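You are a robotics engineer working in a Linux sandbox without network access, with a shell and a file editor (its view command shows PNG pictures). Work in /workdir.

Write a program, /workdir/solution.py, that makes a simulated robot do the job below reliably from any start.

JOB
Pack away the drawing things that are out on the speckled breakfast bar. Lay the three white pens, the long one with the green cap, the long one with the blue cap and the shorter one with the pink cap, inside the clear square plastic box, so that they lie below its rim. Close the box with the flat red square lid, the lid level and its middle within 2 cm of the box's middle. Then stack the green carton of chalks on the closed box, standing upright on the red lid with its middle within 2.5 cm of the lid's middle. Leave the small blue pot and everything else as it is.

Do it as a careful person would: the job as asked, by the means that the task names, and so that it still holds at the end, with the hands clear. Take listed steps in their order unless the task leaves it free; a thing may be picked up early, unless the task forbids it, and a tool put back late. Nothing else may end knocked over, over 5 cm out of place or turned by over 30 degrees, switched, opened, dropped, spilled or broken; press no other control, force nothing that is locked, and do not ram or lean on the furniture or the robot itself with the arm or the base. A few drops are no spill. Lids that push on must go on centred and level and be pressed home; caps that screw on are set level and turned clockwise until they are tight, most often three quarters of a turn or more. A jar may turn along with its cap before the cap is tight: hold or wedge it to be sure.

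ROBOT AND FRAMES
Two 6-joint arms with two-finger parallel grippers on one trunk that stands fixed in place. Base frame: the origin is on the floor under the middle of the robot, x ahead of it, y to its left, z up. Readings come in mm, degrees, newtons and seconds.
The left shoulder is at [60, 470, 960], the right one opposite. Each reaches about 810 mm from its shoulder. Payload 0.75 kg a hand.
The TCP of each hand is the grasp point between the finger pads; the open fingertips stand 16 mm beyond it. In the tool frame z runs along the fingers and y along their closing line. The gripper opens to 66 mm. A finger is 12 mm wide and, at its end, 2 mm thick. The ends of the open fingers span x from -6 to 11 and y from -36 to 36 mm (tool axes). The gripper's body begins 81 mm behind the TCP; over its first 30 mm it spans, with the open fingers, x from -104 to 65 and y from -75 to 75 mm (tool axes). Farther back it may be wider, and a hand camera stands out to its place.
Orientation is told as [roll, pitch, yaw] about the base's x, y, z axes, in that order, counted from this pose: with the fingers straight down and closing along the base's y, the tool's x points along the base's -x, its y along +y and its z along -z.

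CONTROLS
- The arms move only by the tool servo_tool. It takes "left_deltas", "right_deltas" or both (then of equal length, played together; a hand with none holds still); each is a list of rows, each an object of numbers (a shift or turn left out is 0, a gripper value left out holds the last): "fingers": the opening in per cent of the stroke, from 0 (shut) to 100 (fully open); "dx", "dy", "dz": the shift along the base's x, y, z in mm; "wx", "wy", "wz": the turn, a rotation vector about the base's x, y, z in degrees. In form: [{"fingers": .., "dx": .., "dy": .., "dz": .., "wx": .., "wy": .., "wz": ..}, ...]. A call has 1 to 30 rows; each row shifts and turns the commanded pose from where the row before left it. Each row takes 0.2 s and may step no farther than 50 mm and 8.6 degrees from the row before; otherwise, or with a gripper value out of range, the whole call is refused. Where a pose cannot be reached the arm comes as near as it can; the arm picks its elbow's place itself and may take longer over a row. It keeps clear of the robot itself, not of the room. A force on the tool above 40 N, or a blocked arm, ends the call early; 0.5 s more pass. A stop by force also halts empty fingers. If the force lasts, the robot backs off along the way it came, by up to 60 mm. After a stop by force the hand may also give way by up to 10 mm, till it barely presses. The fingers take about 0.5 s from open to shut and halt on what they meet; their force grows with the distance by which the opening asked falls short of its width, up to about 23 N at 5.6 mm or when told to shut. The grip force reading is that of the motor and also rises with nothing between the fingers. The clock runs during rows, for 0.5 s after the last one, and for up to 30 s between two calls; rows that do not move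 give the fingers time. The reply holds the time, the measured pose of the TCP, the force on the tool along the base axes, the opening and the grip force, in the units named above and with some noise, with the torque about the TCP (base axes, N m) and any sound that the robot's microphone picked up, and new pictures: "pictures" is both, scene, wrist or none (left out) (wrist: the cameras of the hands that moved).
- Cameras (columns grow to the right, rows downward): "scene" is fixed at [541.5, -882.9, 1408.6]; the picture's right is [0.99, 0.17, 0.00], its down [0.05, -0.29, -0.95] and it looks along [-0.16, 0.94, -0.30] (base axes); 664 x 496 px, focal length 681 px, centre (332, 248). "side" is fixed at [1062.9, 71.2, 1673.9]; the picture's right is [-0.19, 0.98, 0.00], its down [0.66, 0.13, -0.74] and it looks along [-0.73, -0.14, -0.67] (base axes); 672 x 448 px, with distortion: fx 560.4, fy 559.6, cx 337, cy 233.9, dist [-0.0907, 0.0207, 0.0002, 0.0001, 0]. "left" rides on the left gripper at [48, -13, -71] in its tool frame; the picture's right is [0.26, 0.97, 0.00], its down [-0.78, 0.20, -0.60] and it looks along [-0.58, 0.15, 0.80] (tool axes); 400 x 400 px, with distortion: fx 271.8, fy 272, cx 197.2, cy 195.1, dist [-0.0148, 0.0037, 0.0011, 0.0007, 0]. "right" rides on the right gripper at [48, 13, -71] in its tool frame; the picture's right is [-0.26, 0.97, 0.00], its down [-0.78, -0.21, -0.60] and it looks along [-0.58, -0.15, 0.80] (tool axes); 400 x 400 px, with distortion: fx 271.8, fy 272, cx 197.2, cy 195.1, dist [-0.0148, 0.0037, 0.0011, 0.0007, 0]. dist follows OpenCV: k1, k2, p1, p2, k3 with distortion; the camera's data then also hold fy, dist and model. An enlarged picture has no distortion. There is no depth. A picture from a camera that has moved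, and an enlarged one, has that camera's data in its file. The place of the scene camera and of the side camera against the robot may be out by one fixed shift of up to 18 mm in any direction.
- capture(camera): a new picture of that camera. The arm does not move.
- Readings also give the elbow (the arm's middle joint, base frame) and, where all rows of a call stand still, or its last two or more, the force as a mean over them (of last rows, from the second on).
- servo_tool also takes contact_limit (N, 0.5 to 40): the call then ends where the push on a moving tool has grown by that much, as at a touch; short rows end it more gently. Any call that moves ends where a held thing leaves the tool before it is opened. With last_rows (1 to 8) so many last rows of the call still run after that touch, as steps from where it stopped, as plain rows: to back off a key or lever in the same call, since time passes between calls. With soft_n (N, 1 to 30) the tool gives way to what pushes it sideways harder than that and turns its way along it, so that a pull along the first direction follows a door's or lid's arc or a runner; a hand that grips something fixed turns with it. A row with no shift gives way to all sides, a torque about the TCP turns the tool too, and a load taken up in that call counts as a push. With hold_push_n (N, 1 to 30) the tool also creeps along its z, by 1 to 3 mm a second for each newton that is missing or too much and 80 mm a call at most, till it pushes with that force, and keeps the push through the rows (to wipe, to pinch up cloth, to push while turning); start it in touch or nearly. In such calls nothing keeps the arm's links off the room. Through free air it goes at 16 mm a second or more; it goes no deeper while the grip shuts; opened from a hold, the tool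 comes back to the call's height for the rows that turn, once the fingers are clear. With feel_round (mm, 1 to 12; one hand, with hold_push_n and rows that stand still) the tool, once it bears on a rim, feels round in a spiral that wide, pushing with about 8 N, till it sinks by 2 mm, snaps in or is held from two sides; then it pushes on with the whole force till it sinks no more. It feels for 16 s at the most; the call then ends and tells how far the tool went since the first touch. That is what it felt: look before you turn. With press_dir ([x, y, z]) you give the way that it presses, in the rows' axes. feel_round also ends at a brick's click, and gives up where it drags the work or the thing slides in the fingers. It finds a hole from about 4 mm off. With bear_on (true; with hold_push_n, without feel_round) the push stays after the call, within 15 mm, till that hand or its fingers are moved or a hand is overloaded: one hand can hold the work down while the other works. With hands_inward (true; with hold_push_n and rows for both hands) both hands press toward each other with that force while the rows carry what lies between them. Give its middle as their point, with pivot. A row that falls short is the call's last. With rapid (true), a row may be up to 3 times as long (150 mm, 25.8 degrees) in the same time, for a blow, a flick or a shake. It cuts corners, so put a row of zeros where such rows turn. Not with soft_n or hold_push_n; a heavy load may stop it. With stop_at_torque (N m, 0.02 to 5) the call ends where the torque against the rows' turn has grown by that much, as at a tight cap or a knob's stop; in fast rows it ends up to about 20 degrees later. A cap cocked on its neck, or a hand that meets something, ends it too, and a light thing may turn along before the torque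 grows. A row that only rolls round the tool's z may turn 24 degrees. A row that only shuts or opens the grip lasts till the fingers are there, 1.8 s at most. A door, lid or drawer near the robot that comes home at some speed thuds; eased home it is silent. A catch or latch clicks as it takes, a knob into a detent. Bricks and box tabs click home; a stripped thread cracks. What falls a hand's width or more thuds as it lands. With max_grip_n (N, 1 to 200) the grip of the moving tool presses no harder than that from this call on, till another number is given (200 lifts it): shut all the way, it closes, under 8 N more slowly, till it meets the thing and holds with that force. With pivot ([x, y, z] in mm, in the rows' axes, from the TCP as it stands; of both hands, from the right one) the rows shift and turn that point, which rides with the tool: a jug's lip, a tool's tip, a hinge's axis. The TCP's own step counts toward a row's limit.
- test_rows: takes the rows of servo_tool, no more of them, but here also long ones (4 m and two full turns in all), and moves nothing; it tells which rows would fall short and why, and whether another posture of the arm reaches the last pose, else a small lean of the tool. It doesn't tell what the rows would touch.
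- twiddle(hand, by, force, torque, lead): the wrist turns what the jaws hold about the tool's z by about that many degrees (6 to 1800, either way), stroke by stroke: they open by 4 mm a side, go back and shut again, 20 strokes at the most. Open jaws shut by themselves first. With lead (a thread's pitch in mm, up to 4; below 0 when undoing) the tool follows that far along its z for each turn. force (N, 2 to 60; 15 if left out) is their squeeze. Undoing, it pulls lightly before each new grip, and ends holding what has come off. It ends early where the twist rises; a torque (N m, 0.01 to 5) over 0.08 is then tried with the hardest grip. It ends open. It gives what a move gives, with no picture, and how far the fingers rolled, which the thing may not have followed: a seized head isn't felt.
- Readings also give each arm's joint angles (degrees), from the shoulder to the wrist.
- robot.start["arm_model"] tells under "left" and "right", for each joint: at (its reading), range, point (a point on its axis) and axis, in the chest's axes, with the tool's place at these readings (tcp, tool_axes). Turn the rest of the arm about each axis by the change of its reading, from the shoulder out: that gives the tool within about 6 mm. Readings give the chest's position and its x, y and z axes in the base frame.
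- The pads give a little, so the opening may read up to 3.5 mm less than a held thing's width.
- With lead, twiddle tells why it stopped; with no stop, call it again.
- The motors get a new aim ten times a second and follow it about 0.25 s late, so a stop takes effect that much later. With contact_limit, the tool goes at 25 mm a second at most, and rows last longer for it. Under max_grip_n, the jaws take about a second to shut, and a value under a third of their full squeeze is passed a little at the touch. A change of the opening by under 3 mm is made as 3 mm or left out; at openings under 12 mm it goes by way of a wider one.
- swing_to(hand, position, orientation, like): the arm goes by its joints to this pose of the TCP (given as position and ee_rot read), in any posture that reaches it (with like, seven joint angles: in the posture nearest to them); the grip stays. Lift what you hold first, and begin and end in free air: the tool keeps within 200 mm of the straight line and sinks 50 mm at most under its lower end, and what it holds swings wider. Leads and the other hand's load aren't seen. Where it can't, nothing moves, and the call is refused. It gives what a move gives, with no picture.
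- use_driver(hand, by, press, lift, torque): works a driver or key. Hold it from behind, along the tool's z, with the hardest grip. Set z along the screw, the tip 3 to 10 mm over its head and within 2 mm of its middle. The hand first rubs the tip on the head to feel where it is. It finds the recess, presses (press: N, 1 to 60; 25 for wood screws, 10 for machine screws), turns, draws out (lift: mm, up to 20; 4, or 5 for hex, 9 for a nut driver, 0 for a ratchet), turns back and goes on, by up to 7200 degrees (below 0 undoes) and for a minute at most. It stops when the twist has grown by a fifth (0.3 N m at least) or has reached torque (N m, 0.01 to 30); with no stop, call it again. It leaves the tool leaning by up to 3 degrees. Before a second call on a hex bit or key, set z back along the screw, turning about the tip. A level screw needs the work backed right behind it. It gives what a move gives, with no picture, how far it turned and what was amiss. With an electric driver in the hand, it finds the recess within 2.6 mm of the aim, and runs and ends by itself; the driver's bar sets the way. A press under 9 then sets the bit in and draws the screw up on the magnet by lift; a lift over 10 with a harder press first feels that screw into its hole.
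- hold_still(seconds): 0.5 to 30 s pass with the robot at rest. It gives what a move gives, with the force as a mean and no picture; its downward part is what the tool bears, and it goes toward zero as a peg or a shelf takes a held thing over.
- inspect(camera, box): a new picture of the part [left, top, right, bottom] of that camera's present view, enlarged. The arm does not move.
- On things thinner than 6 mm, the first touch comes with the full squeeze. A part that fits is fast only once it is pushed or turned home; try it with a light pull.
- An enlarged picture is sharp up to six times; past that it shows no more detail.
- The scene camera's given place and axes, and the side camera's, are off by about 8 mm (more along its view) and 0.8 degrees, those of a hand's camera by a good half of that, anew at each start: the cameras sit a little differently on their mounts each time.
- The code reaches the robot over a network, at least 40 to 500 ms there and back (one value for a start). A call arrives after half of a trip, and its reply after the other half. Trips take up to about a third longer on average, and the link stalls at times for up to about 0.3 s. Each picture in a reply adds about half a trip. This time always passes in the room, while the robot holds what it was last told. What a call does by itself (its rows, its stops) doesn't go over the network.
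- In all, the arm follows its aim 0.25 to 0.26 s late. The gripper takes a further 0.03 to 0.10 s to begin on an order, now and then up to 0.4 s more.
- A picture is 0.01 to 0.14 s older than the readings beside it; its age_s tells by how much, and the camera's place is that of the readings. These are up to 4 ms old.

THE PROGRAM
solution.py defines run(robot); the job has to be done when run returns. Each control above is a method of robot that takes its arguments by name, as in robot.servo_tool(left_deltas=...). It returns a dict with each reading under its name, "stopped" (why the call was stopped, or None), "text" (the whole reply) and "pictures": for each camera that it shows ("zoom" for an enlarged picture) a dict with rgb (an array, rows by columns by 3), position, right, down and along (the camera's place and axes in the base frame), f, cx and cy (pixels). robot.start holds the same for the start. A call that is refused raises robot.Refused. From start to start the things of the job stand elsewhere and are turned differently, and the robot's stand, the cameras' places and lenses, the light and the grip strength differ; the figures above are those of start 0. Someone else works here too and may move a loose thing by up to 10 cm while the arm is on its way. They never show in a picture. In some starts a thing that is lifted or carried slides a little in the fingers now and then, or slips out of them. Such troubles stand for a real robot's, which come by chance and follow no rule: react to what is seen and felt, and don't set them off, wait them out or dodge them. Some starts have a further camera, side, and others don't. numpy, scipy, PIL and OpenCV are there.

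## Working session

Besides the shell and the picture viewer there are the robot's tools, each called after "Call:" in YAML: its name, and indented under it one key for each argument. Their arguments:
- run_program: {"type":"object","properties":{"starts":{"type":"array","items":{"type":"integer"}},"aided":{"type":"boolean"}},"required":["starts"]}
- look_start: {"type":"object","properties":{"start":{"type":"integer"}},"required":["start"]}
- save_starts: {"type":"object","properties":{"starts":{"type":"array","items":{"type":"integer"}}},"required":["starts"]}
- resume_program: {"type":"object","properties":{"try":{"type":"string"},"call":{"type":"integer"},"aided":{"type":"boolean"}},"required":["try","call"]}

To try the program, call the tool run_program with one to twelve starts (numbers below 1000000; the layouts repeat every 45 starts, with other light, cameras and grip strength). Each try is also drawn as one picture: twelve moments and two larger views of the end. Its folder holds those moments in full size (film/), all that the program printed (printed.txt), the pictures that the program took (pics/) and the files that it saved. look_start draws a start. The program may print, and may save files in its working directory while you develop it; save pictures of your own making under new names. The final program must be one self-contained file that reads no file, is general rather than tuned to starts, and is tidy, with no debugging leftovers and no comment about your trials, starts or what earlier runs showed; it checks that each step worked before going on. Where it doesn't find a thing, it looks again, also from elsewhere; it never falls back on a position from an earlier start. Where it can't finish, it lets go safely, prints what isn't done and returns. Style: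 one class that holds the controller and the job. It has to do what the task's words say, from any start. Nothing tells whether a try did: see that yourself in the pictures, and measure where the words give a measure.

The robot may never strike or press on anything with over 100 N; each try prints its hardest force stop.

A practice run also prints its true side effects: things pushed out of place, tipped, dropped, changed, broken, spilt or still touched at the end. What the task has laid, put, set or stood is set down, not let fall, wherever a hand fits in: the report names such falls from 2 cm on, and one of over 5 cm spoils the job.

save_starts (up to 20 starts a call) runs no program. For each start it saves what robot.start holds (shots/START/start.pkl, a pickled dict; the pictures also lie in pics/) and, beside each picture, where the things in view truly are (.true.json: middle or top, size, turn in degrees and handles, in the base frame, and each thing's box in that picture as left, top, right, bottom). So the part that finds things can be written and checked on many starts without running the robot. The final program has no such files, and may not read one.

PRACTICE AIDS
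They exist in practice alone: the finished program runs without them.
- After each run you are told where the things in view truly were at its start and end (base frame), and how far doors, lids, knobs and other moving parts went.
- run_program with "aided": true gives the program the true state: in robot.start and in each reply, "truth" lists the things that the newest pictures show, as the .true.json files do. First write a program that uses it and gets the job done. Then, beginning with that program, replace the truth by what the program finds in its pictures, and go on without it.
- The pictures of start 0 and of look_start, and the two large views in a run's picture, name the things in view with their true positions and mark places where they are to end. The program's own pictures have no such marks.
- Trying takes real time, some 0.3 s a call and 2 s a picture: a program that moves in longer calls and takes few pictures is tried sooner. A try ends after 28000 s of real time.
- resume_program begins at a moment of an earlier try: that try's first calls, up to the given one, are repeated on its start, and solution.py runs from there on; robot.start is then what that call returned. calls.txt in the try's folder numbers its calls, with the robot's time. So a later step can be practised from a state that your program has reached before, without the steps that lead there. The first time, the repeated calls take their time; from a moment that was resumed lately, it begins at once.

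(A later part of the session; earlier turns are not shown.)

```bash
cd /workdir && cat src/d_find.py
```

```text
    # ------------------------------------------------------------------ finding things

    @staticmethod
    def chroma(view, sigma):
        """Per pixel, the logarithms of red and of blue against green."""
        light = np.log(blur(view.rgb.astype(np.float32), sigma) + 8)
        return light[..., [0, 2]] - light[..., 1:2]

    def colours(self, view):
        """Per colour of the job, how well each pixel fits it (0 to 1), the bar's own tint taken off."""
        if not hasattr(view, "colours"):
            a, b = np.moveaxis(self.chroma(view, 0.7) - np.float32(self.tint[view.hand]), -1, 0)
            grey = blur(view.rgb.astype(np.float32).mean(-1), 0.6)
            size = int(np.clip(2100 / max(view.pose[2, 3] - BAR, 1), 7, 15)) | 1
            speckle = cv2.getStructuringElement(cv2.MORPH_ELLIPSE, (size, size))
            ground = cv2.morphologyEx(grey, cv2.MORPH_CLOSE, speckle)
            plain = 1 - ramp(cv2.morphologyEx((ground - grey) / (ground + 10), cv2.MORPH_CLOSE, speckle), 0.05, 0.22)
            neutral = (1 - ramp(np.abs(a + 0.3 * b), 0.08, 0.25)) * ramp(grey, 50, 80)
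            white = neutral * (0.7 * ramp(b, -0.02, 0.17) + 0.3 * plain)
            red = ramp(a + 0.8 * np.minimum(b, 0), 0.06, 0.9)
            green = ramp(-a - 0.6 * b, 0.1, 0.7)
            view.colours = {
                "red": red / np.maximum(cv2.dilate(red, np.ones((9, 9), np.uint8)), 0.25),
                "green": green,
                "print": cv2.morphologyEx(green, cv2.MORPH_CLOSE, np.ones((15, 15), np.uint8)),
                "blue": ramp(np.minimum(b - 0.2, -1.2 * a - 0.05), 0, 0.4),
                "pink": ramp(np.minimum(a - 0.03, b - 0.08), 0, 0.22) * (1 - ramp(a - b, 0.2, 0.4)),
                "white": white,
                "clear": white + 0.8 * (1 - ramp(np.log(ground + 1), 4.7, 5.55))}
        return view.colours

    def parts(self, name):
        """The convex parts of a thing that stand out: their corners in its own frame, and their colour."""
        half = HALVES[name]
        if name in PENS:
            ring, joint = heading(np.arange(0, 360, 30))[:, [2, 0, 1]] * half[1], PENS[name][2] - half[0]
            spans = ((-half[0], joint), name), ((joint, half[0]), "white")
            return [(np.vstack([ring + [x, 0, 0] for x in ends]), colour) for ends, colour in spans]
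        if name == "box":
            arc = BOX_CORNER * heading(np.linspace(0, 90, 4)) + half - [BOX_CORNER, BOX_CORNER, 0.5]
            points = (corners([1, 1, 1])[:, None] * arc).reshape(-1, 3)
            return [(points - BOX_TAPER * np.sign(points) * [1, 1, 0] * (points[:, 2:] < 0), "white")]
        if name == "lid":
            plate = [corners([LID / 2 - inset, LID / 2 - inset, rise]) for inset, rise in ((0.6, 2.2), (2.6, PLATE / 2))]
            return [(np.vstack(plate) + (PLUG_DEPTH / 2 - 0.3) * UP, "red")]
        return [(corners(half), "print")]

    def layers(self, name):
        """Level cuts through a thing: colour, height over its middle, span along x, half width, rim."""
        x, y, z = HALVES[name]
        if name in PENS:
            joint = PENS[name][2] - x
            return [(name, 0, (-x, joint), y, 8), ("white", 0, (joint, x), y, 8)]
        return {"box": [("white", h, (-x, x), y, 30) for h in (5 - z, z - 3)],
                "lid": [("red", z, (-x, x), y, 20)],
                "carton": [("print", h, (-x, x), y, 15) for h in (10 - z, 0, z - 10)]}[name]

    @staticmethod
    def hidden(eye, points, blocks):
        """Which points lie behind one of the blocks as seen from the eye, or from each of several."""
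        behind = np.zeros(eye.shape[:-1] + points.shape[:-1], bool)
        for t, half in blocks.values():
            start = ((eye - t[:3, 3]) @ t[:3, :3])[..., None, :]
            run = (points - t[:3, 3]) @ t[:3, :3] - start + 1e-6
            middle, spread = -start / run, np.abs(half / run)
            enter, leave = (middle - spread).max(-1), (middle + spread).min(-1)
            behind = behind | ((enter < leave) & (enter < 0.99) & (leave > 0))
        return behind

    def screens(self, name):
        """The things that can hide this one."""
        lying = [pen for pen in PENS if not self.holder(pen)]
        return self.thing_blocks([name, *lying] + ["box"] * (name not in PENS or name not in lying))

    def visible(self, view, points, name):
        seen = self.sample(view.open, self.project(view, points))
        seen[seen] = ~self.hidden(view.pose[:3, 3], points[seen], {**self.screens(name), **view.blocks})
        return seen

    def guesses(self, name, views, middle, reach):
        """The best level poses of a thing round this middle, from its colours in the views."""
        cell = 2.5 if name in PENS else 4.0
        size = np.hypot(*HALVES[name][:2]) + 30
        axes = [np.arange(-r - size, r + size, cell) + m for m, r in zip(middle, np.broadcast_to(reach, 2))]
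        shape, span = tuple(map(len, axes)), np.arange(-int(size / cell), int(size / cell) + 1) * cell
        evidence = []
        for colour, height, *_ in self.layers(name):
            points = grid(*axes, [middle[2] + height])
            total, count = np.zeros((2, len(points)), np.float32)
            for view in views:
                seen = self.visible(view, points, name) & ((points[:, 0] > self.edge) | (colour != "white"))
                total[seen] += self.sample(self.colours(view)[colour], self.project(view, points[seen]))
                count += seen
            evidence.append(((total + 0.03) / (count + 0.1)).reshape(shape))
        yaws = np.arange(0, {"box": 90, "lid": 90, "carton": 180}.get(name, 360), 5)
        best, best_yaw = np.full(shape, -1.0), np.zeros(shape)
        for yaw in yaws:
            x, y, _ = (grid(span, span, [0]) @ about(2, yaw)).T.reshape(3, len(span), -1)
            scores = []
            for image, (_, _, (low, high), half, rim) in zip(evidence, self.layers(name)):
                out = np.maximum.reduce([low - x, x - high, np.abs(y) - half])
                core, ring = 1 - ramp(out, -cell, 0), ramp(out, 0, cell) * (out < rim)
                scores.append(cv2.filter2D(image, -1, np.float32(core / core.sum() - 0.7 * ring / ring.sum())))
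            score = (np.mean(scores, 0) + np.min(scores, 0)) / 2
            best_yaw[score > best] = yaw
            best = np.maximum(best, score)
        spots = grid(*axes, [middle[2]]).reshape(*shape, 3)
        best[np.any(np.abs(spots - middle)[..., :2] > reach, -1) | (spots[..., 0] < self.edge)] = -1
        found = []
        while len(found) < 3 and best.max() > 0.12:
            at = np.unravel_index(best.argmax(), shape)
            found.append(pose(spots[at], about(2, best_yaw[at])))
            best[np.linalg.norm(spots - spots[at], axis=-1) < 25] = -1
        return found

    def outline(self, view, points, spacing=4.0):
        """Points along the outline of a convex part in a view, and the outward normals in the picture."""
        pixels = self.project(view, points)
        ring = cv2.convexHull(np.float32(pixels), returnPoints=False)[:, 0]
        runs = pixels[np.roll(ring, -1)] - pixels[ring]
        marks = np.r_[0, np.cumsum(np.linalg.norm(runs, axis=1))]
        where = np.linspace(0, marks[-1], int(np.clip(marks[-1] / spacing, 1, 1200)), endpoint=False)
        side, share = np.divmod(np.interp(where, marks, np.arange(len(marks))), 1)
        side, share = np.minimum(side.astype(int), len(ring) - 1), share[:, None]
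        spots = points[ring[side]] * (1 - share) + points[np.roll(ring, -1)[side]] * share
        return spots, unit(runs[side] + 1e-9)[:, ::-1] * [1, -1]

    def fit(self, name, views, start, freedom, reach=9.0):
        """Fit a thing's outline to the views; the columns of freedom say how it may shift and turn.

        Returns its pose, how many spots of the outline are in sight, what share of them was met,
        how loosely they fix the pose, and how well the inside of each part has its colour.
        """
        parts, t = self.parts(name), start
        swell = np.array([SWELL.get(colour, (0.0, 0.4)) for _, colour in parts])
        prior = np.linalg.inv(block_diag(freedom @ freedom.T, np.diag(swell[:, 1] ** 2)))
        for reach in (reach, reach, 0.6 * reach, 0.4 * reach, 3.0, 2.5):
            rates, miss, count = [np.zeros((0, len(prior)))], [np.zeros(0)], 0
            for view in views:
                for k, (part, colour) in enumerate(parts):
                    points, normals = self.outline(view, carry(t, part))
                    seen = self.visible(view, points, name)
                    if not seen.any():
                        continue
                    points, normals = points[seen], normals[seen]
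                    pixels = self.project(view, points) + swell[k, 0] * normals
                    image = self.colours(view)["clear" if name == "box" else colour]
                    shift, fall = self.find_steps(image, pixels, normals, round(2 * reach) / 2)
                    rate = self.pose_rates(self.pixel_rates(view, points), points, t[:3, 3])
                    rate = np.c_[np.sum(rate * normals[..., None], 1), np.eye(len(parts))[[k] * len(points)]]
                    good, count = fall > (0.15 if colour == "white" else 0.2), count + len(points)
                    rates.append(rate[good])
                    miss.append(shift[good])
            rates, miss, step = np.vstack(rates), np.concatenate(miss), np.zeros(len(prior))
            gone = np.r_[offset(start, t), np.zeros(len(parts))]
            for scale in (2 * reach, reach, reach / 2, max(reach / 3, 1.2)):
                weight = 0.4 / (1 + ((rates @ step - miss) / scale) ** 2) ** 2
                normal = (rates.T * weight) @ rates + prior
                step = np.linalg.solve(normal, (rates.T * weight) @ miss - prior @ gone)
            t = moved(t, step[:3], step[3:6])
        found = Record(pose=t, count=count, met=np.sum(np.abs(rates @ step - miss) < 1.6) / (count + 5),
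                       doubt=np.sqrt(np.linalg.eigvalsh(np.linalg.inv(normal)[:6, :6]).max()),
                       fillings=self.fillings(name, views, t))
        found.filling = min(found.fillings, default=1.0)
        found.good = found.met > 0.5 and found.filling > 0.55
        return found

    def fillings(self, name, views, t):
        """For each part in sight, how well the views show its colour where it would be at this pose."""
        shares = []
        for part, colour in self.parts(name):
            inside = part.mean(0) + grid(*[np.linspace(-0.4, 0.4, 5)] * 3) * np.ptp(part, axis=0) * [1, 0.7, 0.7]
            points = carry(t, inside)
            values = np.concatenate([self.sample(self.colours(view)[colour], self.project(view, points))
                                     [self.visible(view, points, name)] for view in views])
            if len(values) >= 10:
                shares.append(values.mean())
        return shares

    def bare_share(self, name, view):
        """The share of a thing's outline inside which the view shows neither its colour nor glare."""
        bare, colours = [np.zeros(5)], self.colours(view)
        for part, colour in self.parts(name):
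            points, normals = self.outline(view, carry(self.things[name], part))
            depths = np.array([3, 6.5] if name in PENS else [4, 7, 10])[:, None, None]
            inner = points - depths * (normals @ view.pose[:3, :2].T)
            inside = self.sample(np.maximum(colours[colour], colours["white"]), self.project(view, inner))
            bare.append(inside.max(0)[self.visible(view, inner, name).all(0)] < 0.3)
        return np.concatenate(bare).mean()

    def find(self, name, views, middle, reach):
        """Look for a thing in these views, round a place; says whether it is now known."""
        rests = {"lid": [POT_HEIGHT, BOX_HEIGHT - PLUG_DEPTH / 2, 0.0],
                 "carton": [0.0, BOX_HEIGHT + PLATE] if self.packed == set(PENS) else [0.0]}
        heights = BAR + HALVES[name][2] + np.array(rests.get(name, [0.0]))
        guesses = [guess for z in heights for guess in self.guesses(name, views, np.r_[middle[:2], z], reach)]
        freedom = 10 * (LOOSE if name == "lid" else LEVEL)
        spins = {"carton": about(2, [0, 60, 120]), "lid": turn(18 * heading([0, 90, 180, 270]))}.get(name, [])
        others = (self.fit(name, views, guess @ pose(rotation=spin), 3 * freedom, 27.0).pose
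                  for guess in guesses for spin in spins)
        if name in self.things and name not in PENS:
            last = self.things[name]
            guesses.append(last if name == "lid" else levelled(last, heights[np.abs(heights - last[2, 3]).argmin()]))
        fits = []
        for starts in (guesses, others):
            if not any(f.met > 0.8 for f in fits):
                fits += [self.fit(name, views, start, freedom) for start in starts]
                fits = [f for f in fits if f.good and f.doubt < 2.5 and len(f.fillings) == len(self.parts(name))]
        if fits:
            self.know(name, max(fits, key=lambda f: f.met * f.filling).pose)
        return bool(fits)

    def know(self, name, t):
        """Note where a thing is; the box goes along with its seated lid, and the pens with their box."""
        if name == "lid" and self.closed() and self.seated(t):
            lid = self.things["lid"]
            self.know("box", levelled(t, 0) @ np.linalg.inv(levelled(lid, 0)) @ self.things["box"])
        if name == "lid" and "pot" in self.things and abs(t[2, 3] - BAR - POT_HEIGHT - HALVES["lid"][2]) < 5:
            if np.linalg.norm(t[:2, 3] - self.things["pot"][:2, 3]) > 25:
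                self.things["pot"] = levelled(t, BAR + POT_HEIGHT / 2)
        if name == "box" and name in self.things:
            t = t @ pose(rotation=about(2, -90 * np.round(yaw_of(np.linalg.inv(self.things[name]) @ t) / 90)))
            for pen in self.packed:
                self.things[pen] = t @ np.linalg.inv(self.things[name]) @ self.things[pen]
        self.things[name] = t
        self.lost.discard(name)

    def apart(self, a, b):
        return np.linalg.norm(self.things[a][:2, 3] - self.things[b][:2, 3])

    def review(self, view, target=None):
        """Check the known places against a view; says whether it shows the target in its place.

        The place of a pen or the lid is trimmed from a steep view. Raises Trouble if a thing seems to
        have gone, twice a step at the most: after that it is the view that misleads.
        """
        confirmed, gone = False, set()
        for name in set(THINGS) - self.packed - self.lost - ({"box"} if self.closed() else set()):
            t = self.things[name]
            dip = unit(view.pose[:3, 3] - t[:3, 3])[2]
            if self.holder(name) or dip < 0.25:
                continue
            found, bare = self.fit(name, [view], t, 3 * LEVEL), self.bare_share(name, view) > 0.22
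            shift, trims = np.abs(offset(t, found.pose)).max(), name not in ("box", "carton") and dip > 0.5
            if not found.good:
                if found.count >= 45 and (bare or (found.met < 0.2 and name != "box")):
                    gone.add(name)
            elif shift > (5 if name == target and found.doubt < 1.2 and not trims else 10):
                gone.add(name)
            elif name == target and found.doubt < 2 and not bare:
                confirmed = True
                if trims:
                    self.know(name, found.pose)
        gone = {name for name in gone if self.alarms[name] < 2}
        self.alarms.update(gone)
        self.lost |= gone
        if gone:
            raise Trouble(f"not seen where expected: {', '.join(sorted(gone))}")
        return confirmed

    def cap_in_box(self, name, view):
        """Whether the view shows a pen's cap through the box's opening and over its floor."""
        box, half = self.things["box"], BOX / 2 - BOX_WALL
        spots = carry(box, grid(*[np.arange(2 - half, half, 1.5)] * 2, [12 - BOX_HEIGHT / 2]))
        pixels = self.project(view, spots)
        at_rim = carry(np.linalg.inv(box), self.cast(view, pixels, BAR + BOX_HEIGHT))
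        seen = self.visible(view, spots, "box") & (np.abs(at_rim[:, :2]).max(1) < half)
        area = 1.5 ** 2 * np.sum(seen & (self.sample(self.colours(view)[name], pixels) > 0.6))
        return area > 0.25 * PENS[name][1] * PENS[name][2]

    # ------------------------------------------------------------------ looking round

    def viewpoint(self, hand, points, screens, distances, rises, alone):
        """The merit and the joints of the best free pose from which a hand's camera sees the points."""
        far, rise, azimuth, roll = grid(distances, rises, np.arange(0, 360, 24), np.arange(0, 360, 30)).T
        axes = about(2, azimuth + 7 * rise) @ about(1, 90 + rise) @ about(2, roll)
        cameras = pose(points.mean(0) - far[:, None] * (axes @ unit(np.array([0.0, -0.1, 1.0]))), axes)
        q = self.joints_for(hand, cameras @ np.linalg.inv(self.mount(hand)))
        free = (self.leeway(q) > 4) & (np.abs(q[:, 3]) < 80)
        free[free] = self.clearance(hand, q[free], STROKE, alone=alone) > 25
        if not free.any():
            return -np.inf, None
        q, cameras = q[free], cameras[free]
        picture = self.robot.start["pictures"][hand]
        eye = Record(hand=hand, rgb=picture["rgb"], lens=self.lens(picture), gap=STROKE, pose=cameras)
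        screens = {**screens, **({} if alone else self.arm_blocks(OTHER[hand]))}
        seen = self.sample(self.open_part(eye), self.project(eye, points)) & ~self.hidden(cameras[:, :3, 3], points, screens)
        before = np.array(self.looked_from[hand][-8:] + [np.full(6, 999.0)])
        novelty = np.minimum(np.linalg.norm((q[:, None] - before) * JOINT_COST, axis=2).min(1), 45)
        merit = (150 * seen.mean(1) + novelty - 40 * cameras[:, 2, 2] - 0.05 * far[free]
                 - 0.3 * np.linalg.norm((q - self.joints(hand)) * JOINT_COST, axis=1))
        return merit.max(), q[merit.argmax()]

    def look(self, points, screens, hands=HANDS, distances=(270, 330, 400), rises=(40, 55, 70, 85), alone=True):
        """Bring the better placed of these hands' cameras to see the points, and take a picture.

        With alone, the other arm makes way unless it holds something.
        """
        options = [(*self.viewpoint(hand, points, screens, distances, rises, alone and not self.held[OTHER[hand]]), hand)
                   for hand in hands if not self.held[hand]]
        _, q, hand = max(options, key=lambda option: option[0], default=(0, None, None))
        if q is None:
            raise Trouble("no camera can be brought to look there")
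        if alone and not self.held[OTHER[hand]]:
            self.rest(OTHER[hand])
        self.looked_from[hand].append(q)
        self.travel(hand, q)
        self.set_gap(hand, STROKE)
        return self.snap(hand)

    def look_at(self, name, **options):
        points = carry(self.things[name], grid(*[[-1.2, -0.6, 0, 0.6, 1.2]] * 2, [-1, 1]) * HALVES[name])
        if name == "box" and "lid" in self.things and self.apart("lid", "box") < 90:
            options = {"rises": (18, 26, 34), **options}
        return self.look(points, self.screens(name), **options)

    def verify(self, name, hand):
        """See a thing in its place while this hand stays near it; returns the hand that saw it."""
        if self.review(self.snap(hand), name):
            return hand
        for _ in range(2):
            if self.review(self.look_at(name, hands=[OTHER[hand]], alone=False, distances=(270, 350, 430, 520)), name):
                return OTHER[hand]
        self.lost.add(name)
        raise Trouble(f"the {name} is not to be seen in its place")

    def unseen_spots(self, name, views, middle, reach):
        """A patch of the least seen places where a thing could be, near the middle."""
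        spots = grid(*(np.arange(m - r, m + r + 1, 27) for m, r in zip(middle, reach)), [BAR + HALVES[name][2]])
        spots = spots[spots[:, 0] > self.edge]
        for t, half in self.screens(name).values():
            spots = spots[self.block_distance(spots, t, half) > 0]
        times = sum((self.visible(view, spots, name) for view in views), np.zeros(len(spots)))
        spots = spots[times <= np.percentile(times, 10)]
        away = np.linalg.norm(spots[:, :2] - self.things.get(name, pose([*middle, 0]))[:2, 3], axis=1)
        return spots[np.linalg.norm(spots - spots[away.argmin()], axis=1) < 170]

    def search(self, name, views=()):
        """Look for a thing from one new place after another till two looks agree, first where it was last."""
        self.lost.add(name)
        views, known = list(views), name in self.things
        if name in PENS and known and self.apart(name, "box") < BOX:
            if any(self.cap_in_box(name, self.look_at("box", rises=(70, 85))) for _ in range(2)):
                return self.note_packed(name)
        for attempt in range(0 if known else 4, 11):
            middle, reach = (self.things[name][:2, 3], (135, 135)) if attempt < 4 else (WORK_MIDDLE, WORK_REACH)
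            with suppress(Trouble):
                if attempt >= 2:
                    views.append(self.look(self.unseen_spots(name, views, middle, reach), self.screens(name)))
                elif attempt or not views:
                    views.append(self.look_at(name))
                if self.find(name, views, middle, reach):
                    self.lost.add(name)
                    views.append(self.look_at(name))
                    if self.find(name, views, self.things[name][:2, 3], 20):
                        return
        raise Trouble(f"the {name} was not found")

    def survey(self):
        """Look over the near middle of the bar with both hands, calibrate them and find the things."""
        self.fences = {"low": (pose([750, 0, 1000]), [500, 900, 100]), "far": (pose([830, 0, 1200]), [300, 900, 500]),
                       **{hand: (pose([650, -780 * MIRROR[hand], 1200]), [300, 380, 300]) for hand in HANDS}}
        views = []
        for hand in sorted(HANDS, key=lambda hand: abs(self.reading[hand + "_position"][1])):
            for x, y in ((400, 0), (400, 170), (540, 150), (580, 0), (540, -130), (400, -180), (370, -60), (450, 60)):
                spots = grid([-90, -30, 30, 90], [-90, -30, 30, 90], [0]) + [x, -MIRROR[hand] * y, BAR]
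                views.append(self.look(spots, {}, [hand], (310, 360, 410)))
        self.build_map(views)
        views = [view for view in views if view.placed]
        self.lost = {name for name in THINGS if not self.find(name, views, WORK_MIDDLE, WORK_REACH)}
        self.merge_views(views)
        self.search_lost(THINGS)
        self.things["pot"] = levelled(self.things["lid"], BAR + POT_HEIGHT / 2)
        self.fence_in()

    def search_lost(self, names):
        for name in names:
            if name in self.lost:
                self.search(name)
                if "pot" in self.things:
                    self.fence_in()

    def fence_in(self):
        """Keep the arms out of the parts of the bar where nothing of the job has been."""
        self.been += [self.things[name][:2, 3] for name in ("pot", "box", "carton", *PENS)]
        x, y = np.array(self.been).T
        back = x[0] + 135
        side = y[x > back - 110].min(initial=y[1]) - 95
        self.fences = {"back": (pose([back + 400, side - 400, 1200]), [400, 400, 400]),
                       "right": (pose([self.edge + 440, y.min() - 700, 1000]), [400, 400, 180])}
```

```bash
cd /workdir && cat src/e_job.py
```

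```text
    # ------------------------------------------------------------------ planning and gripping

    def merits(self, hand, tools, backs, enough=9.0, **options):
        """How much room the hand has at these poses and on its way there; -inf where it has none.

        The way comes from the poses shifted by backs.
        """
        q = self.joints_for(hand, np.stack([moved(tools, share * backs) for share in (0, 0.4, 1)]))
        leeway = np.minimum(self.leeway(q).min(0), 50 - np.abs(q[0] - q[2]).max(-1))
        room = np.where(leeway > 0, enough, -np.inf)
        for joints, spare in zip(q, (0, 2, 8)):
            open_ = room > 1
            room[open_] = np.minimum(room[open_], self.clearance(hand, joints[open_], alone=True, **options) - spare)
        ease = 0.3 * np.minimum(leeway, 12) - 0.008 * np.minimum(q[..., 2].min(0) - 55, 0) ** 2 - 0.01 * np.abs(q[0, :, 3])
        return np.where(room > 1, room + ease, -np.inf)

    def choose(self, name, grips, backs, bonus, gap, then, skip=(), **options):
        """The best grip on a thing after which it can also be put where it belongs, or None."""
        ranked = []
        for hand in HANDS:
            merits = bonus + self.merits(hand, grips, backs, gap=gap, skip=[name, *skip], **options)
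            ranked += [(merits[k], hand, k) for k in np.argsort(-merits)[:400] if np.isfinite(merits[k])]
        best, tried = None, {hand: [] for hand in HANDS}
        for merit, hand, k in sorted(ranked, reverse=True):
            if best and merit < best.merit:
                break
            if len(tried[hand]) >= (10 if best else 30) or any(np.abs(offset(t, grips[k])).max() < 9 for t in tried[hand]):
                continue
            tried[hand].append(grips[k])
            load = Record(name=name, pose=np.linalg.inv(grips[k]) @ self.things[name])
            merit += min(0.0, then(hand, load, self.joints_for(hand, grips[k])).merit - 8)
            if merit > (best.merit if best else -np.inf):
                best = Record(merit=merit, hand=hand, load=load, back=backs[k], gap=gap)
        return best

    def best_pose(self, hand, tools, backs, bonus, near, **options):
        """The best of these poses, those near the given joint readings preferred."""
        way = np.linalg.norm((self.joints_for(hand, tools) - near) * JOINT_COST, axis=1)
        merits = bonus - 0.03 * way + self.merits(hand, tools, backs, **options)
        k = merits.argmax()
        return Record(merit=merits[k], index=k, tool=tools[k], back=np.broadcast_to(backs, (len(tools), 3))[k])

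    def carried_straight(self, hand, near, tools):
        """For each pose, whether the tool gets there in a straight line from these joint readings."""
        start = self.tool_at(hand, near)
        move = offset(start, tools) * np.linspace(0, 1, 12)[:, None, None]
        q = self.joints_for(hand, moved(start, move[..., :3], move[..., 3:]))
        return (self.leeway(q).min(0) > -2) & (np.abs(np.diff(q, axis=0)).max((0, 2)) < 40)

    def step_to(self, hand, tool, within, step=8.0):
        """Move the tool a short way straight to a pose, and trim it there."""
        self.slide(hand, tool, step)
        if self.settle(hand, tool, within, 3) > within + 5:
            raise Trouble(f"the {hand} hand did not get to its place")

    def take(self, plan, widths, force=200.0):
        """Go to a thing, close in on it step by step while seeing that it stays, and shut the fingers."""
        hand, name = plan.hand, plan.load.name
        to_grip = np.linalg.inv(plan.load.pose)
        self.rest(OTHER[hand])
        self.withdraw(hand)
        hover = self.joints_for(hand, moved(self.things[name] @ to_grip, plan.back))
        ends = [hover, self.joints(hand)]
        self.set_gap(hand, next((gap for gap in (STROKE, 45) if self.clearance(hand, ends, gap).min() > 12), plan.gap))
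        self.travel(hand, hover)
        eye = self.verify(name, hand)
        self.set_gap(hand, plan.gap)
        self.way_out[hand] = self.tool(hand)
        for share, within in ((0.65, 4.0), (0.3, 1.6), (0.0, 1.6)):
            self.step_to(hand, moved(self.things[name] @ to_grip, share * plan.back), within)
            if share or eye != hand:
                self.review(self.snap(eye), name)
        self.set_gap(hand, 0, force)
        if not widths[0] < self.gap(hand) < widths[1]:
            self.lost.add(name)
            self.set_gap(hand, max(plan.gap, self.gap(hand) + 8))
            raise Trouble(f"the fingers did not get hold of the {name}")
        self.held[hand] = Record(name=name, pose=plan.load.pose, widths=widths, origin=self.things[name], plan=plan)
        return hand

    def holder(self, name):
        return next((hand for hand, load in self.held.items() if load and load.name == name), None)

    def check_hold(self):
        for hand, load in self.held.items():
            if load and self.gap(hand) < load.widths[0]:
                self.let_go(hand, self.gap(hand))
                raise Trouble(f"the {load.name} has left the fingers")

    def watch(self, hand, view):
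        """Learn from a view how the load sits in this hand; says whether the view showed it."""
        self.check_hold()
        load, tool = self.held[hand], self.tool(hand)
        freedom = block_diag(tool[:3, :3], tool[:3, :3]) @ IN_GRIP
        found = self.fit(load.name, [view], tool @ load.pose, freedom, 20.0)
        if found.good and found.doubt < 2.5:
            load.pose = np.linalg.inv(tool) @ found.pose
        return found.good and found.doubt < 2.5

    def lower(self, hand, onto, goal, heights):
        """Carry a load to the tool pose that goal gives and down by steps, watched by the other hand."""
        name = self.held[hand].name
        self.rest(OTHER[hand])
        self.travel(hand, self.joints_for(hand, moved(goal(), 32 * UP)))
        for attempt in range(4):
            points = np.vstack([carry(t, corners(half)) for t, half in
                                (self.thing_blocks()[thing] for thing in (name, onto))])
            view = self.look(points, self.thing_blocks([name, onto, "box", *PENS]), rises=(30, 40, 55))
            self.way_out[hand] = moved(self.tool(hand), 40 * UP)
            if self.watch(hand, view) and self.review(view, onto):
                break
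        else:
            self.lost.add(onto)
            raise Trouble(f"the {name} and the {onto} are not both to be seen")
        for height in heights:
            self.step_to(hand, moved(goal(), height * UP), 1.2 if height == heights[-1] else 3.0)
            view = self.snap(OTHER[hand])
            if not self.watch(hand, view):
                raise Trouble(f"the {name} is no longer seen in the fingers")
            self.review(view)

    def let_go(self, hand, gap):
        load, self.held[hand] = self.held[hand], None
        self.things[load.name] = self.tool(hand) @ load.pose
        self.lost.add(load.name)
        self.set_gap(hand, gap)

    def put_back(self, hand):
        """Set a load down where it was taken."""
        load = self.held[hand]
        tool = load.origin @ np.linalg.inv(load.pose)
        self.rest(OTHER[hand])
        self.travel(hand, self.joints_for(hand, moved(tool, 30 * UP)))
        self.snap(hand)
        self.slide(hand, tool, 7)
        self.way_out[hand] = moved(tool, load.plan.back)
        self.let_go(hand, load.plan.gap)
        self.withdraw(hand)

    def plan_push(self, spot, direction, distance, depth, **options):
        """How best to push an upright face, the fingertips reaching down past a spot on its upper edge."""
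        lean, roll, flip = grid(np.arange(-20, 61, 10), np.arange(-45, 46, 15), [0, 180]).T
        facing = about(2, np.degrees(np.arctan2(direction[1], direction[0])))
        axes = facing @ about(0, roll) @ about(1, -lean) @ about(2, flip) @ TOOL_DOWN
        plans = []
        for gap, chosen in ((56.0, roll == 0), (0.0, np.ones(len(roll), bool))):
            tips = np.vstack([self.finger_points(gap, side, np.linspace(0, 0.5, 30)) for side in (-1, 1)])
            tips = carry(pose(rotation=axes[chosen]), tips)
            drop = tips[..., 2].min(1)
            lead = np.where(tips[..., 2] < drop[:, None] + depth, tips @ direction, -np.inf).max(1)
            across = np.cross(UP, direction)
            aside = (axes[chosen] @ [FINGER_MIDDLE, 0, TIP - 3]) @ across
            starts = pose(spot - np.outer(lead + 9, direction) - np.outer(drop + depth, UP) - np.outer(aside, across),
                          axes[chosen])
            run = (distance + 9) * direction
            bonus = 5.0 * (gap > 0) - 0.04 * np.abs(lean[chosen] - 15) - 0.04 * np.abs(roll[chosen])
            for hand in HANDS:
                ends = self.leeway(self.joints_for(hand, moved(starts, run))) > 0
                plan = self.best_pose(hand, starts, 50 * UP, np.where(ends, bonus, -np.inf), self.joints(hand),
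                                      gap=gap, **options)
                plans.append(Record(merit=plan.merit, hand=hand, gap=gap, start=plan.tool, run=run, depth=depth))
        return max(plans, key=lambda plan: plan.merit)

    def push(self, plan, name):
        if not np.isfinite(plan.merit):
            raise Trouble(f"no hand can push the {name}")
        hand, start, run, direction = plan.hand, plan.start, plan.run, unit(plan.run)
        self.rest(OTHER[hand])
        self.withdraw(hand)
        self.set_gap(hand, 56)
        self.travel(hand, self.joints_for(hand, moved(start, 50 * UP)))
        self.review(self.snap(hand), name)
        self.set_gap(hand, plan.gap)
        self.way_out[hand] = self.tool(hand)
        self.step_to(hand, moved(start, (plan.depth + 6) * UP), 2.0, 12)
        self.review(self.snap(hand), name)
        self.step_to(hand, start, 1.5)
        self.lost.add(name)
        for share in (0.5, 0.85, 1.0):
            self.way_out[hand] = moved(start, share * run - 25 * direction + 55 * UP)
            self.slide(hand, moved(start, share * run), 5)
        self.settle(hand, moved(start, run), 1.5, 2)
        self.slide(hand, moved(start, run - 8 * direction + 6 * UP), 8)
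        self.withdraw(hand)

    # ------------------------------------------------------------------ the pens

    def plan_pen(self, name):
        t, (reach, radius, _) = self.things[name], HALVES[name]
        along, pitch, roll, flip = grid(np.linspace(-0.6, 0.6, 7) * reach, np.arange(-45, 46, 7.5),
                                        np.arange(-24, 25, 6), [0, 180]).T
        axes = about(2, yaw_of(t)) @ about(0, roll) @ about(1, pitch) @ about(2, flip) @ TOOL_DOWN
        lowest = (corners([5, radius + 2, 0]) @ axes[:, 2, :, None])[..., 0].min(1)
        grip = np.c_[np.full(len(axes), FINGER_MIDDLE), np.zeros(len(axes)), TIP + (radius - 0.8 + lowest) / axes[:, 2, 2]]
        grips = pose(t[:3, 3] + np.outer(along, t[:3, 0]) - (axes @ grip[..., None])[..., 0], axes)
        bonus = -0.04 * np.abs(pitch) - 0.006 * roll ** 2 - 0.002 * along ** 2
        plans = [self.choose(name, grips, -60 * unit(axes[:, :, 2] - 0.4 * UP), bonus + extra, gap, self.pen_place, low=True)
                 for gap, extra in ((27.0, 1.5), (21.0, 0.0))]
        return max(filter(None, plans), key=lambda plan: plan.merit, default=None)

    def pen_place(self, hand, load, near):
        """The best pose in which to let go of a pen in the box, its lower end just over the floor."""
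        box, (reach, radius, _) = self.things["box"], HALVES[load.name]
        yaws = np.arange(45, 360, 90 if reach > BOX / 2 - 20 else 45)
        yaw, lane, along, pitch, roll = grid(yaws, np.arange(-36, 37, 12), [-14, 0, 14],
                                             np.array([-15, -8, 0, 8, 15]) * 57.3 / reach, [-20, -10, 0, 10, 20]).T
        level = box[:3, :3] @ about(2, yaw)
        rise = BOX_WALL + 4 + radius + reach * np.abs(np.sin(np.radians(pitch))) - BOX_HEIGHT / 2
        pens = pose(box[:3, 3] + (level @ np.c_[along, lane, rise][..., None])[..., 0], level @ about(1, pitch) @ about(0, roll))
        ends = carry(pens, np.array([[-reach, 0, 0], [reach, 0, 0]]))
        spare = self.box_distance(ends, True).min(1) - radius
        fits = spare > 3
        bonus = (0.3 * np.minimum(spare - 10, 0) - 0.15 * np.abs(pitch) - 0.04 * np.abs(roll)
                 + 0.08 * np.abs(lane) * (not self.packed))
        tools = pens[fits] @ np.linalg.inv(load.pose)
        for other in self.packed:
            line = carry(pens, np.outer(np.linspace(-reach, reach, 9), [1, 0, 0]))
            bonus += 0.6 * np.minimum(self.block_distance(line, self.things[other], HALVES[other]).min(1) - radius - 7, 0)
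        hopeful = np.argsort(-bonus[fits] + 99 * (self.leeway(self.joints_for(hand, tools)) < 0))[:350]
        return self.best_pose(hand, tools[hopeful], 115 * UP, bonus[fits][hopeful], near, gap=22.0, low=True, inside=True,
                              load=load, skip=self.packed)

    def make_room(self, name, merit):
        """Slide the box a little away from a pen that lies too close to it; says whether it did."""
        box, options = self.things["box"], []
        for direction, distance in ((heading(yaw_of(box) + turn_), d) for turn_ in (0, 90, 180, 270) for d in (22, 40)):
            goal = moved(box, distance * direction)
            rim = carry(goal, self.parts("box")[0][0])
            walls = np.vstack([carry(goal, grid(np.linspace(-1, 1, 9), np.linspace(-1, 1, 9), [-1, 0, 1]) * HALVES["box"] * 0.97), rim])
            others = self.thing_blocks(["box", *self.packed]).values()
            if (np.linalg.norm(self.box_pushed + distance * direction) < 44 and goal[0, 3] > self.edge + 62
                    and direction @ unit(box[:3, 3] - self.things[name][:3, 3]) > 0.3
                    and all(self.block_distance(walls, *block).min() > 10 for block in others)):
                self.know("box", goal)
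                plan = self.plan_pen(name)
                self.know("box", box)
                rim = box[:3, 3] + (BOX / 2 - BOX_WALL) * direction + BOX_HEIGHT / 2 * UP
                push = self.plan_push(rim, direction, distance, 16, inside=True)
                if plan and plan.merit > merit + 2 and np.isfinite(push.merit):
                    options.append((plan.merit - 0.03 * distance, distance * direction, push))
        if options:
            _, shift, push = max(options, key=lambda option: option[0])
            self.push(push, "box")
            self.box_pushed += shift
            self.know("box", moved(box, shift))
            self.search("box")
        return bool(options)

    def pack_pen(self, name):
        if not self.holder(name):
            plan = self.plan_pen(name)
            if (not plan or plan.merit < 3) and self.make_room(name, plan.merit if plan else -np.inf):
                plan = self.plan_pen(name)
            if not plan:
                raise Trouble(f"no hand can get at the {name} pen")
            self.withdraw(self.take(plan, (7, 18)))
        hand = self.holder(name)
        self.check_hold()
        place = self.pen_place(hand, self.held[hand], self.joints(hand))
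        if not np.isfinite(place.merit):
            self.put_back(hand)
            raise Trouble(f"the {name} pen cannot be brought into the box as it is held")
        self.rest(OTHER[hand])
        self.travel(hand, self.joints_for(hand, moved(place.tool, place.back)))
        self.check_hold()
        eye = self.verify("box", hand)
        self.way_out[hand] = self.tool(hand)
        self.step_to(hand, moved(place.tool, 72 * UP), 3.0, 12)
        self.review(self.snap(eye))
        self.step_to(hand, moved(place.tool, 20 * UP), 3.5, 12)
        self.slide(hand, place.tool, 7)
        self.check_hold()
        self.let_go(hand, 22)
        self.withdraw(hand)
        self.set_gap(hand, STROKE)
        if self.cap_in_box(name, self.snap(hand)):
            self.note_packed(name)

    def note_packed(self, name):
        self.know(name, levelled(self.things[name], BAR + BOX_WALL + HALVES[name][2]))
        self.packed.add(name)
```

```bash
cd /workdir && cat src/f_lid.py src/g_carton.py src/z_tail.py; cat dev.py j_all.py j_fault.py
```

```text
    # ------------------------------------------------------------------ the lid

    def seat(self):
        """The lid's pose on the closed box, in the quarter turn that is nearest to how it lies."""
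        box = self.things["box"]
        quarter = 90 * np.round((yaw_of(self.things["lid"]) - yaw_of(box)) / 90)
        return box @ pose((BOX_HEIGHT / 2 + PLATE - HALVES["lid"][2]) * UP, about(2, quarter))

    @staticmethod
    def seated(lid):
        """Whether a lid lies level at the height that it has only with its plug in the box."""
        return abs(lid[2, 3] + HALVES["lid"][2] - BAR - BOX_HEIGHT - PLATE) < 1.9 and lid[2, 2] > np.cos(np.radians(1.2))

    def closed(self):
        if not {"lid", "box"} <= set(self.things) or self.holder("lid"):
            return False
        return self.apart("lid", "box") < 16 and self.seated(self.things["lid"])

    @staticmethod
    def pitched(tool, tilt):
        """A hand with one finger over the other, turned about its tips to point down by this angle."""
        angle = (tilt + np.degrees(np.arcsin(tool[..., 2, 2]))) * np.sign(tool[..., 2, 1])
        return tool @ pose(TIP * UP, about(0, angle)) @ pose(-TIP * UP)

    def plan_lid(self):
        """The best way to pinch the lid's edge, the fingers pointing at its middle."""
        lid = self.things["lid"]
        azimuth, tilt, flip = grid((np.arange(0, 360, 90)[:, None] + np.arange(-30, 31, 10)).ravel(),
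                                   [3, 7, 11, 16, 22], [-90, 90]).T
        toward, axes = heading(azimuth), about(2, azimuth) @ about(1, 90 + tilt) @ about(2, flip)
        reach = (LID / 2 - LID_BITE) / np.cos(np.radians(wrap(azimuth, 90)))
        grips = lid @ pose(0.5 * UP - reach[:, None] * toward - axes @ [FINGER_MIDDLE, 0, TIP], axes)
        bonus = -0.25 * np.abs(tilt - 4) - 0.006 * wrap(azimuth, 90) ** 2
        return self.choose("lid", grips, -55 * toward @ lid[:3, :3].T, bonus, 32.0, self.lid_place, enough=12.0,
                           skip=["pot"] * bool(self.apart("lid", "pot") < 3))

    def lid_left_short(self, load, quarter, tilt):
        """The hand's pose with the lid lying on the box, so far short that a finger fits under it."""
        tool = np.linalg.inv(load.pose)
        side = 90 * np.round(np.degrees(np.arctan2(tool[1, 2], tool[0, 2])) / 90)
        bite = LID / 2 + (carry(tool, self.finger_points(0, 1, [0])) @ heading(side)).max()
        short = max(bite - (LID - BOX) / 2 + 5, 14.0)
        lid = pose([-short, 0, BOX_HEIGHT / 2 + 4.3], about(1, LID_SLOPE) @ about(2, -side))
        return self.pitched(self.things["box"] @ pose(rotation=about(2, quarter)) @ lid @ tool, tilt)

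    def lid_place(self, hand, load, near):
        quarter, tilt = grid([0, 90, 180, 270], [2, 5, 9, 13, 17]).T
        tools = self.lid_left_short(load, quarter, tilt)
        options = dict(gap=30.0, skip=["box", *PENS], load=load, enough=12.0)
        backs = -40 * unit(tools[:, :3, 2] * [1, 1, 0])
        bonus = np.minimum(self.merits(hand, tools, 55 * UP, **options) - 9, 0) - 0.3 * tilt + 4
        place = self.best_pose(hand, tools, backs, bonus - 9 * ~self.carried_straight(hand, near, tools), near, **options)
        place.way = quarter[place.index], tilt[place.index]
        return place

    def lay_lid(self):
        """Carry the lid to the box and leave it lying on the rim, a little short of its seat."""
        if not self.holder("lid"):
            if self.apart("lid", "box") > BOX:
                self.search("box")
            plan = self.plan_lid()
            if not plan:
                raise Trouble("no hand can get at the lid")
            hand = self.take(plan, (5, 17))
            self.held[hand].pose = np.linalg.inv(self.pitched(np.linalg.inv(plan.load.pose), -1.0))
            self.way_out[hand] = None
            self.slide(hand, moved(self.pitched(self.tool(hand), 1.0), 30 * UP), 8)
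            self.watch(hand, self.snap(OTHER[hand]))
        hand = self.holder("lid")
        self.check_hold()
        load = self.held[hand]
        place = self.lid_place(hand, load, self.joints(hand))
        if not np.isfinite(place.merit):
            self.put_back(hand)
            raise Trouble("the lid cannot be brought onto the box as it is held")

        def touching():
            """The pose in which the far end of the lid, as it is held, comes down on the rim."""
            tool = self.lid_left_short(load, *place.way)
            lowest = carry(tool @ load.pose, corners([LID / 2 - 6, LID / 2 - 6, 0]) - UP)[:, 2].min()
            return moved(tool, max(BAR + BOX_HEIGHT - lowest, 0) * UP)

        self.lower(hand, "box", touching, (18, 7))
        lying = self.lid_left_short(load, *place.way)
        self.slide(hand, touching(), 5)
        self.check_hold()
        self.way_out[hand] = moved(lying, -40 * unit(lying[:3, 2] * [1, 1, 0]))
        self.let_go(hand, 30)
        self.things["lid"] = self.pitched(lying, LID_SLOPE - 1) @ load.pose
        self.slide(hand, lying, 5)
        self.settle(hand, lying, 2.0, 1)
        self.withdraw(hand)
        self.search("lid", [self.snap(OTHER[hand])])

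    def close_box(self):
        """Bring the lid one step nearer to its seat: carry it over, or push it home along the rim."""
        seat, lid = self.seat(), self.things["lid"]
        miss = offset(lid, seat)
        shift = miss[:3] @ seat[:3, :3]
        sunk = carry(lid, corners([LID / 2 - 3, LID / 2 - 3, 0]) - UP)[:, 2].min() < BAR + BOX_HEIGHT - 4
        if self.holder("lid") or np.abs(shift).max() > 45 or (sunk and self.plan_lid()):
            return self.lay_lid()
        axis = np.abs(shift[:2]).argmax()
        direction = np.sign(shift[axis]) * seat[:3, axis]
        distance = abs(shift[axis]) + 0.5 * abs(miss[5]) + 0.5
        spot = np.r_[(lid[:3, 3] + (abs(shift[axis]) + 0.5 - distance - LID / 2) * direction)[:2], BAR + BOX_HEIGHT + 13]
        self.push(self.plan_push(spot, direction, distance, 12, skip=["lid"]), "lid")
        self.things["lid"] = moved(seat, -shift[1 - axis] * seat[:3, 1 - axis])
        self.search("lid")
        if not self.closed():
            self.search("box")

    # ------------------------------------------------------------------ the carton

    def carton_seat(self):
        return self.things["lid"][:3, 3] + (HALVES["lid"][2] + HALVES["carton"][2]) * UP

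    def stacked(self):
        carton = self.things["carton"]
        miss = np.abs(carton[:3, 3] - self.carton_seat())
        return not self.holder("carton") and np.hypot(*miss[:2]) < 15 and miss[2] < 8 and carton[2, 2] > 0.99

    def plan_carton(self):
        """The best way to take the carton by its broad faces, over its middle."""
        lean, skew, flip, depth, aside = grid(np.arange(-90, 91, 7.5), [-12, -6, 0, 6, 12], [0, 180], [24, 45], [0, 12, 24]).T
        axes = about(1, lean) @ about(0, skew) @ about(2, flip) @ TOOL_DOWN
        pads = np.c_[aside * np.sign(lean), np.zeros(len(lean)), HALVES["carton"][2] - depth]
        grips = self.things["carton"] @ pose(pads - axes @ [FINGER_MIDDLE, 0, 5], axes)
        bonus = -0.02 * np.abs(lean) - 0.6 * np.abs(skew) - 0.05 * depth - 0.25 * aside
        backs = -75 * unit(grips[:, :3, 2] - 0.3 * UP)
        return self.choose("carton", grips, backs, bonus, 62.0, self.carton_place, enough=15.0)

    def carton_on_lid(self, load, yaw):
        return pose(self.carton_seat(), about(2, yaw)) @ np.linalg.inv(load.pose)

    def carton_place(self, hand, load, near):
        yaws = np.arange(0, 360, 10)
        tools = self.carton_on_lid(load, yaws)
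        options = dict(gap=62.0, skip=["box", "lid", *PENS], load=load, enough=15.0)
        backs = -65 * unit(tools[:, :3, 2] * [1, 1, 0.5] - 0.25 * UP)
        bonus = np.minimum(self.merits(hand, tools, 35 * UP, **options) - 9, 0)
        place = self.best_pose(hand, tools, backs, bonus - 9 * ~self.carried_straight(hand, near, tools), near, **options)
        place.yaw = yaws[place.index]
        return place

    def stack_carton(self):
        if not self.holder("carton"):
            plan = self.plan_carton()
            if not plan:
                raise Trouble("no hand can get at the carton")
            hand = self.take(plan, (30, 48), CARTON_GRIP)
            self.way_out[hand] = None
            self.slide(hand, moved(self.tool(hand), 15 * UP), 8)
        hand = self.holder("carton")
        self.check_hold()
        load = self.held[hand]
        place = self.carton_place(hand, load, self.joints(hand))
        if not np.isfinite(place.merit):
            self.put_back(hand)
            raise Trouble("the carton cannot be brought onto the lid as it is held")
        self.lower(hand, "lid", lambda: self.carton_on_lid(load, place.yaw), (10,))
        self.slide(hand, moved(self.carton_on_lid(load, place.yaw), -1.5 * UP), 4)
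        self.check_hold()
        self.way_out[hand] = moved(self.tool(hand), place.back)
        self.let_go(hand, STROKE)
        self.withdraw(hand)
        self.things["carton"] = pose(self.carton_seat(), about(2, place.yaw))
        self.search("carton", [self.snap(OTHER[hand])])

    # ------------------------------------------------------------------ the job

    def open_steps(self):
        """The things that are not yet where they belong, in the order of the job."""
        if "pot" not in self.things:
            return [*PENS, "lid", "carton"]
        pens = sorted((name for name in PENS if name not in self.packed), key=lambda name: not self.holder(name))
        on_top = not self.holder("carton") and self.things["carton"][2, 3] > BAR + BOX_HEIGHT + CARTON[2] / 2 - 10
        return pens + ["lid"] * (not on_top and not self.closed()) + ["carton"] * (not self.stacked())

    def work(self):
        """Do the next step that is open; says whether the job is done."""
        for hand in HANDS:
            self.withdraw(hand)
        if "pot" not in self.things:
            self.survey()
        self.search_lost(["lid", "carton", "box", *self.open_steps()[:1]])
        name = next(iter(self.open_steps()), None)
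        for hand, load in self.held.items():
            if load and load.name != name:
                self.put_back(hand)
        if name in self.lost:
            return False
        if name in PENS:
            self.pack_pen(name)
        elif name == "lid":
            self.close_box()
        elif name == "carton":
            self.stack_carton()
        self.alarms.clear()
        return name is None

    def finish(self):
        """Set down what is held and take the hands clear."""
        for hand in sorted(HANDS, key=lambda hand: not self.held[hand]):
            for _ in range(3):
                try:
                    if self.held[hand]:
                        self.put_back(hand)
                    self.rest(hand)
                    break
                except Trouble as trouble:
                    print(f"Trouble: {trouble}.")

    def run(self):
        troubles = 0
        for _ in range(3 * PATIENCE):
            try:
                if self.work():
                    break
            except Trouble as trouble:
                print(f"Trouble: {trouble}.")
                troubles += 1
                if troubles == PATIENCE:
                    break
        self.finish()
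        words = {"lid": "the box is not closed", "carton": "the carton does not stand on the lid"}
        left = [words.get(name, f"the {name} pen is not in the box") for name in self.open_steps()]
        print(f"Not done: {'; '.join(left)}." if left else "The pens are in the box, the lid is on and the carton stands on it.")

def run(robot):
    Packer(robot).run()

import pickle, time, traceback
TN={'lid':'food box lid','carton':'chalks box','box':'food box','green':'green felt pen','blue':'blue felt pen','pink':'pink marker pen'}
class Dev(Packer):
    def __init__(s, robot):
        np.set_printoptions(precision=1,suppress=True,linewidth=220)
        super().__init__(robot); s.log=[('start',{},robot.start)]; s.f=open('dev.txt','w'); s.views=[]; s.t0=time.time(); s.depth=0
    def note(s,*a):
        print('[%d t%.0f w%.0f]'%(len(s.log)-1,s.reading['time'],time.time()-s.t0),' '*s.depth,*a,file=s.f,flush=True)
    def call(s, control, **a):
        r=super().call(control,**a); s.log.append((control,a,r))
        ex=[l for l in r['text'].split('\n') if ' hand ' in l]
        if ex or r.get('stopped'): s.note('!!',ex,r.get('stopped'))
        return r
    def snap(s,hand):
        for _,o,_ in s.views[:-6]: o.__dict__.pop('colours',None)
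        v=super().snap(hand); s.views.append((len(s.log)-1,v,dict(s.things)))
        s.note('snap',hand,'#%d'%(len(s.views)-1),v.placed,s.drift[hand][1] if v.placed else '', 'q',np.round(v.q).astype(int)); return v
    def settle(s,hand,tool,*a,**k):
        n=len(s.log); m0=offset(s.tool(hand),tool); r=super().settle(hand,tool,*a,**k); s.note('settle',hand,m0,'->',offset(s.tool(hand),tool),len(s.log)-n); return r
    def know(s,name,t):
        old=s.things.get(name); super().know(name,t); t=s.things[name]
        s.note('know',name,t[:3,3],'yaw %.1f'%yaw_of(t),'tilt %.1f'%np.degrees(np.arccos(min(1,t[2,2]))),'' if old is None else offset(old,t))
    def set_gap(s,hand,gap,*a,**k):
        n=len(s.log); super().set_gap(hand,gap,*a,**k)
        if len(s.log)>n: s.note('gap',hand,gap,'->',s.gap(hand),s.reading[hand+'_grasp_force'])
    def dump(s):
        for _,v,_ in s.views: v.__dict__.pop('colours',None)
        st={k:v for k,v in s.__dict__.items() if k not in ('robot','f','log','views') and not callable(v)}
        pickle.dump(s.log,open('log.pkl','wb')); pickle.dump((st,s.views),open('state.pkl','wb'))
def traced(name):
    def f(s,*a,**k):
        s.note('>',name,*[x for x in a if isinstance(x,(str,int,float))]); s.depth+=1
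        try: r=getattr(Packer,name)(s,*a,**k)
        except Trouble as e: s.depth-=1; s.note('<',name,'TROUBLE',e); raise
        s.depth-=1
        if hasattr(r,'merit'): s.note('<',name,'merit %.1f'%r.merit,getattr(r,'hand',''))
        elif isinstance(r,(set,bool,np.bool_)): s.note('<',name,r)
        return r
    return f
for n in 'survey search review verify measure take push plan_pen make_room pack_pen cap_in_box plan_lid close_box lay_lid lower watch stack_carton plan_carton put_back finish'.split():
    if hasattr(Packer,n): setattr(Dev,n,traced(n))
def run(robot):
    d=Dev(robot)
    try: job(d)
    except Exception: d.note(traceback.format_exc()); print(traceback.format_exc()[-600:])
    finally: d.dump()
def job(d): d.run()
import os
FAULTS={
 1:{'green':('drop',25),'lid':('drop',20),'carton':('drop',12)},
 4:{'blue':('drop',130),'lid':('drop',130),'carton':('move',-40,60)},
 5:{'pink':('drop',130),'lid':('drop',200),'carton':('slide',8,8)},
 6:{'green':('move',50,-20),'box':('move',-30,45),'lid':('move',30,-50),'carton':('drop',100)},
 11:{'blue':('slide',10,15),'lid':('slide',8,10),'pink':('move',30,50)},
 15:{'green':('drop',200),'lid':('drop',300),'carton':('drop',330)},
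}
def job(d):
    s=int(os.getcwd().split('start')[-1]) if 'start' in os.getcwd() else int(os.environ.get('S',0)); F=dict(FAULTS.get(s,{})); way={}
    send,take=d.send,d.take
    def my_send(hand,poses,**o):
        load=d.held[hand]
        if load and F.get(load.name,[0])[0]=='drop':
            P=np.array([d.command[hand],*poses])[:,:3,3]; L=way.get(load.name,0)+np.cumsum(np.linalg.norm(np.diff(P,axis=0),axis=1)); way[load.name]=L[-1]
            if L[-1]>F[load.name][1]:
                n=int(np.argmax(L>F[load.name][1]))+1; F.pop(load.name); send(hand,poses[:n],**o); d.note('FAULT drop',load.name)
                d.call('servo_tool',**{hand+'_deltas':[{'fingers':100. if load.name!='green' else 50.},{'dx':0.},{'dx':0.}]})
                d.call('servo_tool',**{hand+'_deltas':[{'dz':0. if load.name in PENS else 0.}]})
                d.command[hand],d.slack[hand]=d.read_pose(hand),np.zeros(6); load.widths=(99,99)
                return False
        return send(hand,poses,**o)
    def my_take(plan,*a,**k):
        n=plan.load.name
        h=take(plan,*a,**k)
        if F.get(n,[0])[0]=='slide':
            _,sh,an=F.pop(n); d.note('FAULT slide',n); t=pose([sh*(n in PENS),0,sh*(n not in PENS)],about(1,an)); d.held[h].pose=t@d.held[h].pose; plan.load.pose=t@plan.load.pose
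        if n in PENS and F.get('box',[0])[0]=='move': shift('box')
        return h
    def shift(n):
        _,x,y=F.pop(n); d.note('FAULT move',n)
        for m in ([n,'pot'] if n=='lid' else [n]): d.things[m]=moved(d.things[m],[x,y,0])
    def planner(f,fixed):
        def g(*a):
            n=fixed or a[0]
            if F.get(n,[0])[0]=='move': shift(n)
            return f(*a)
        return g
    d.send,d.take=my_send,my_take
    d.plan_pen,d.plan_lid,d.plan_carton=planner(d.plan_pen,None),planner(d.plan_lid,'lid'),planner(d.plan_carton,'carton')
    d.run()
```

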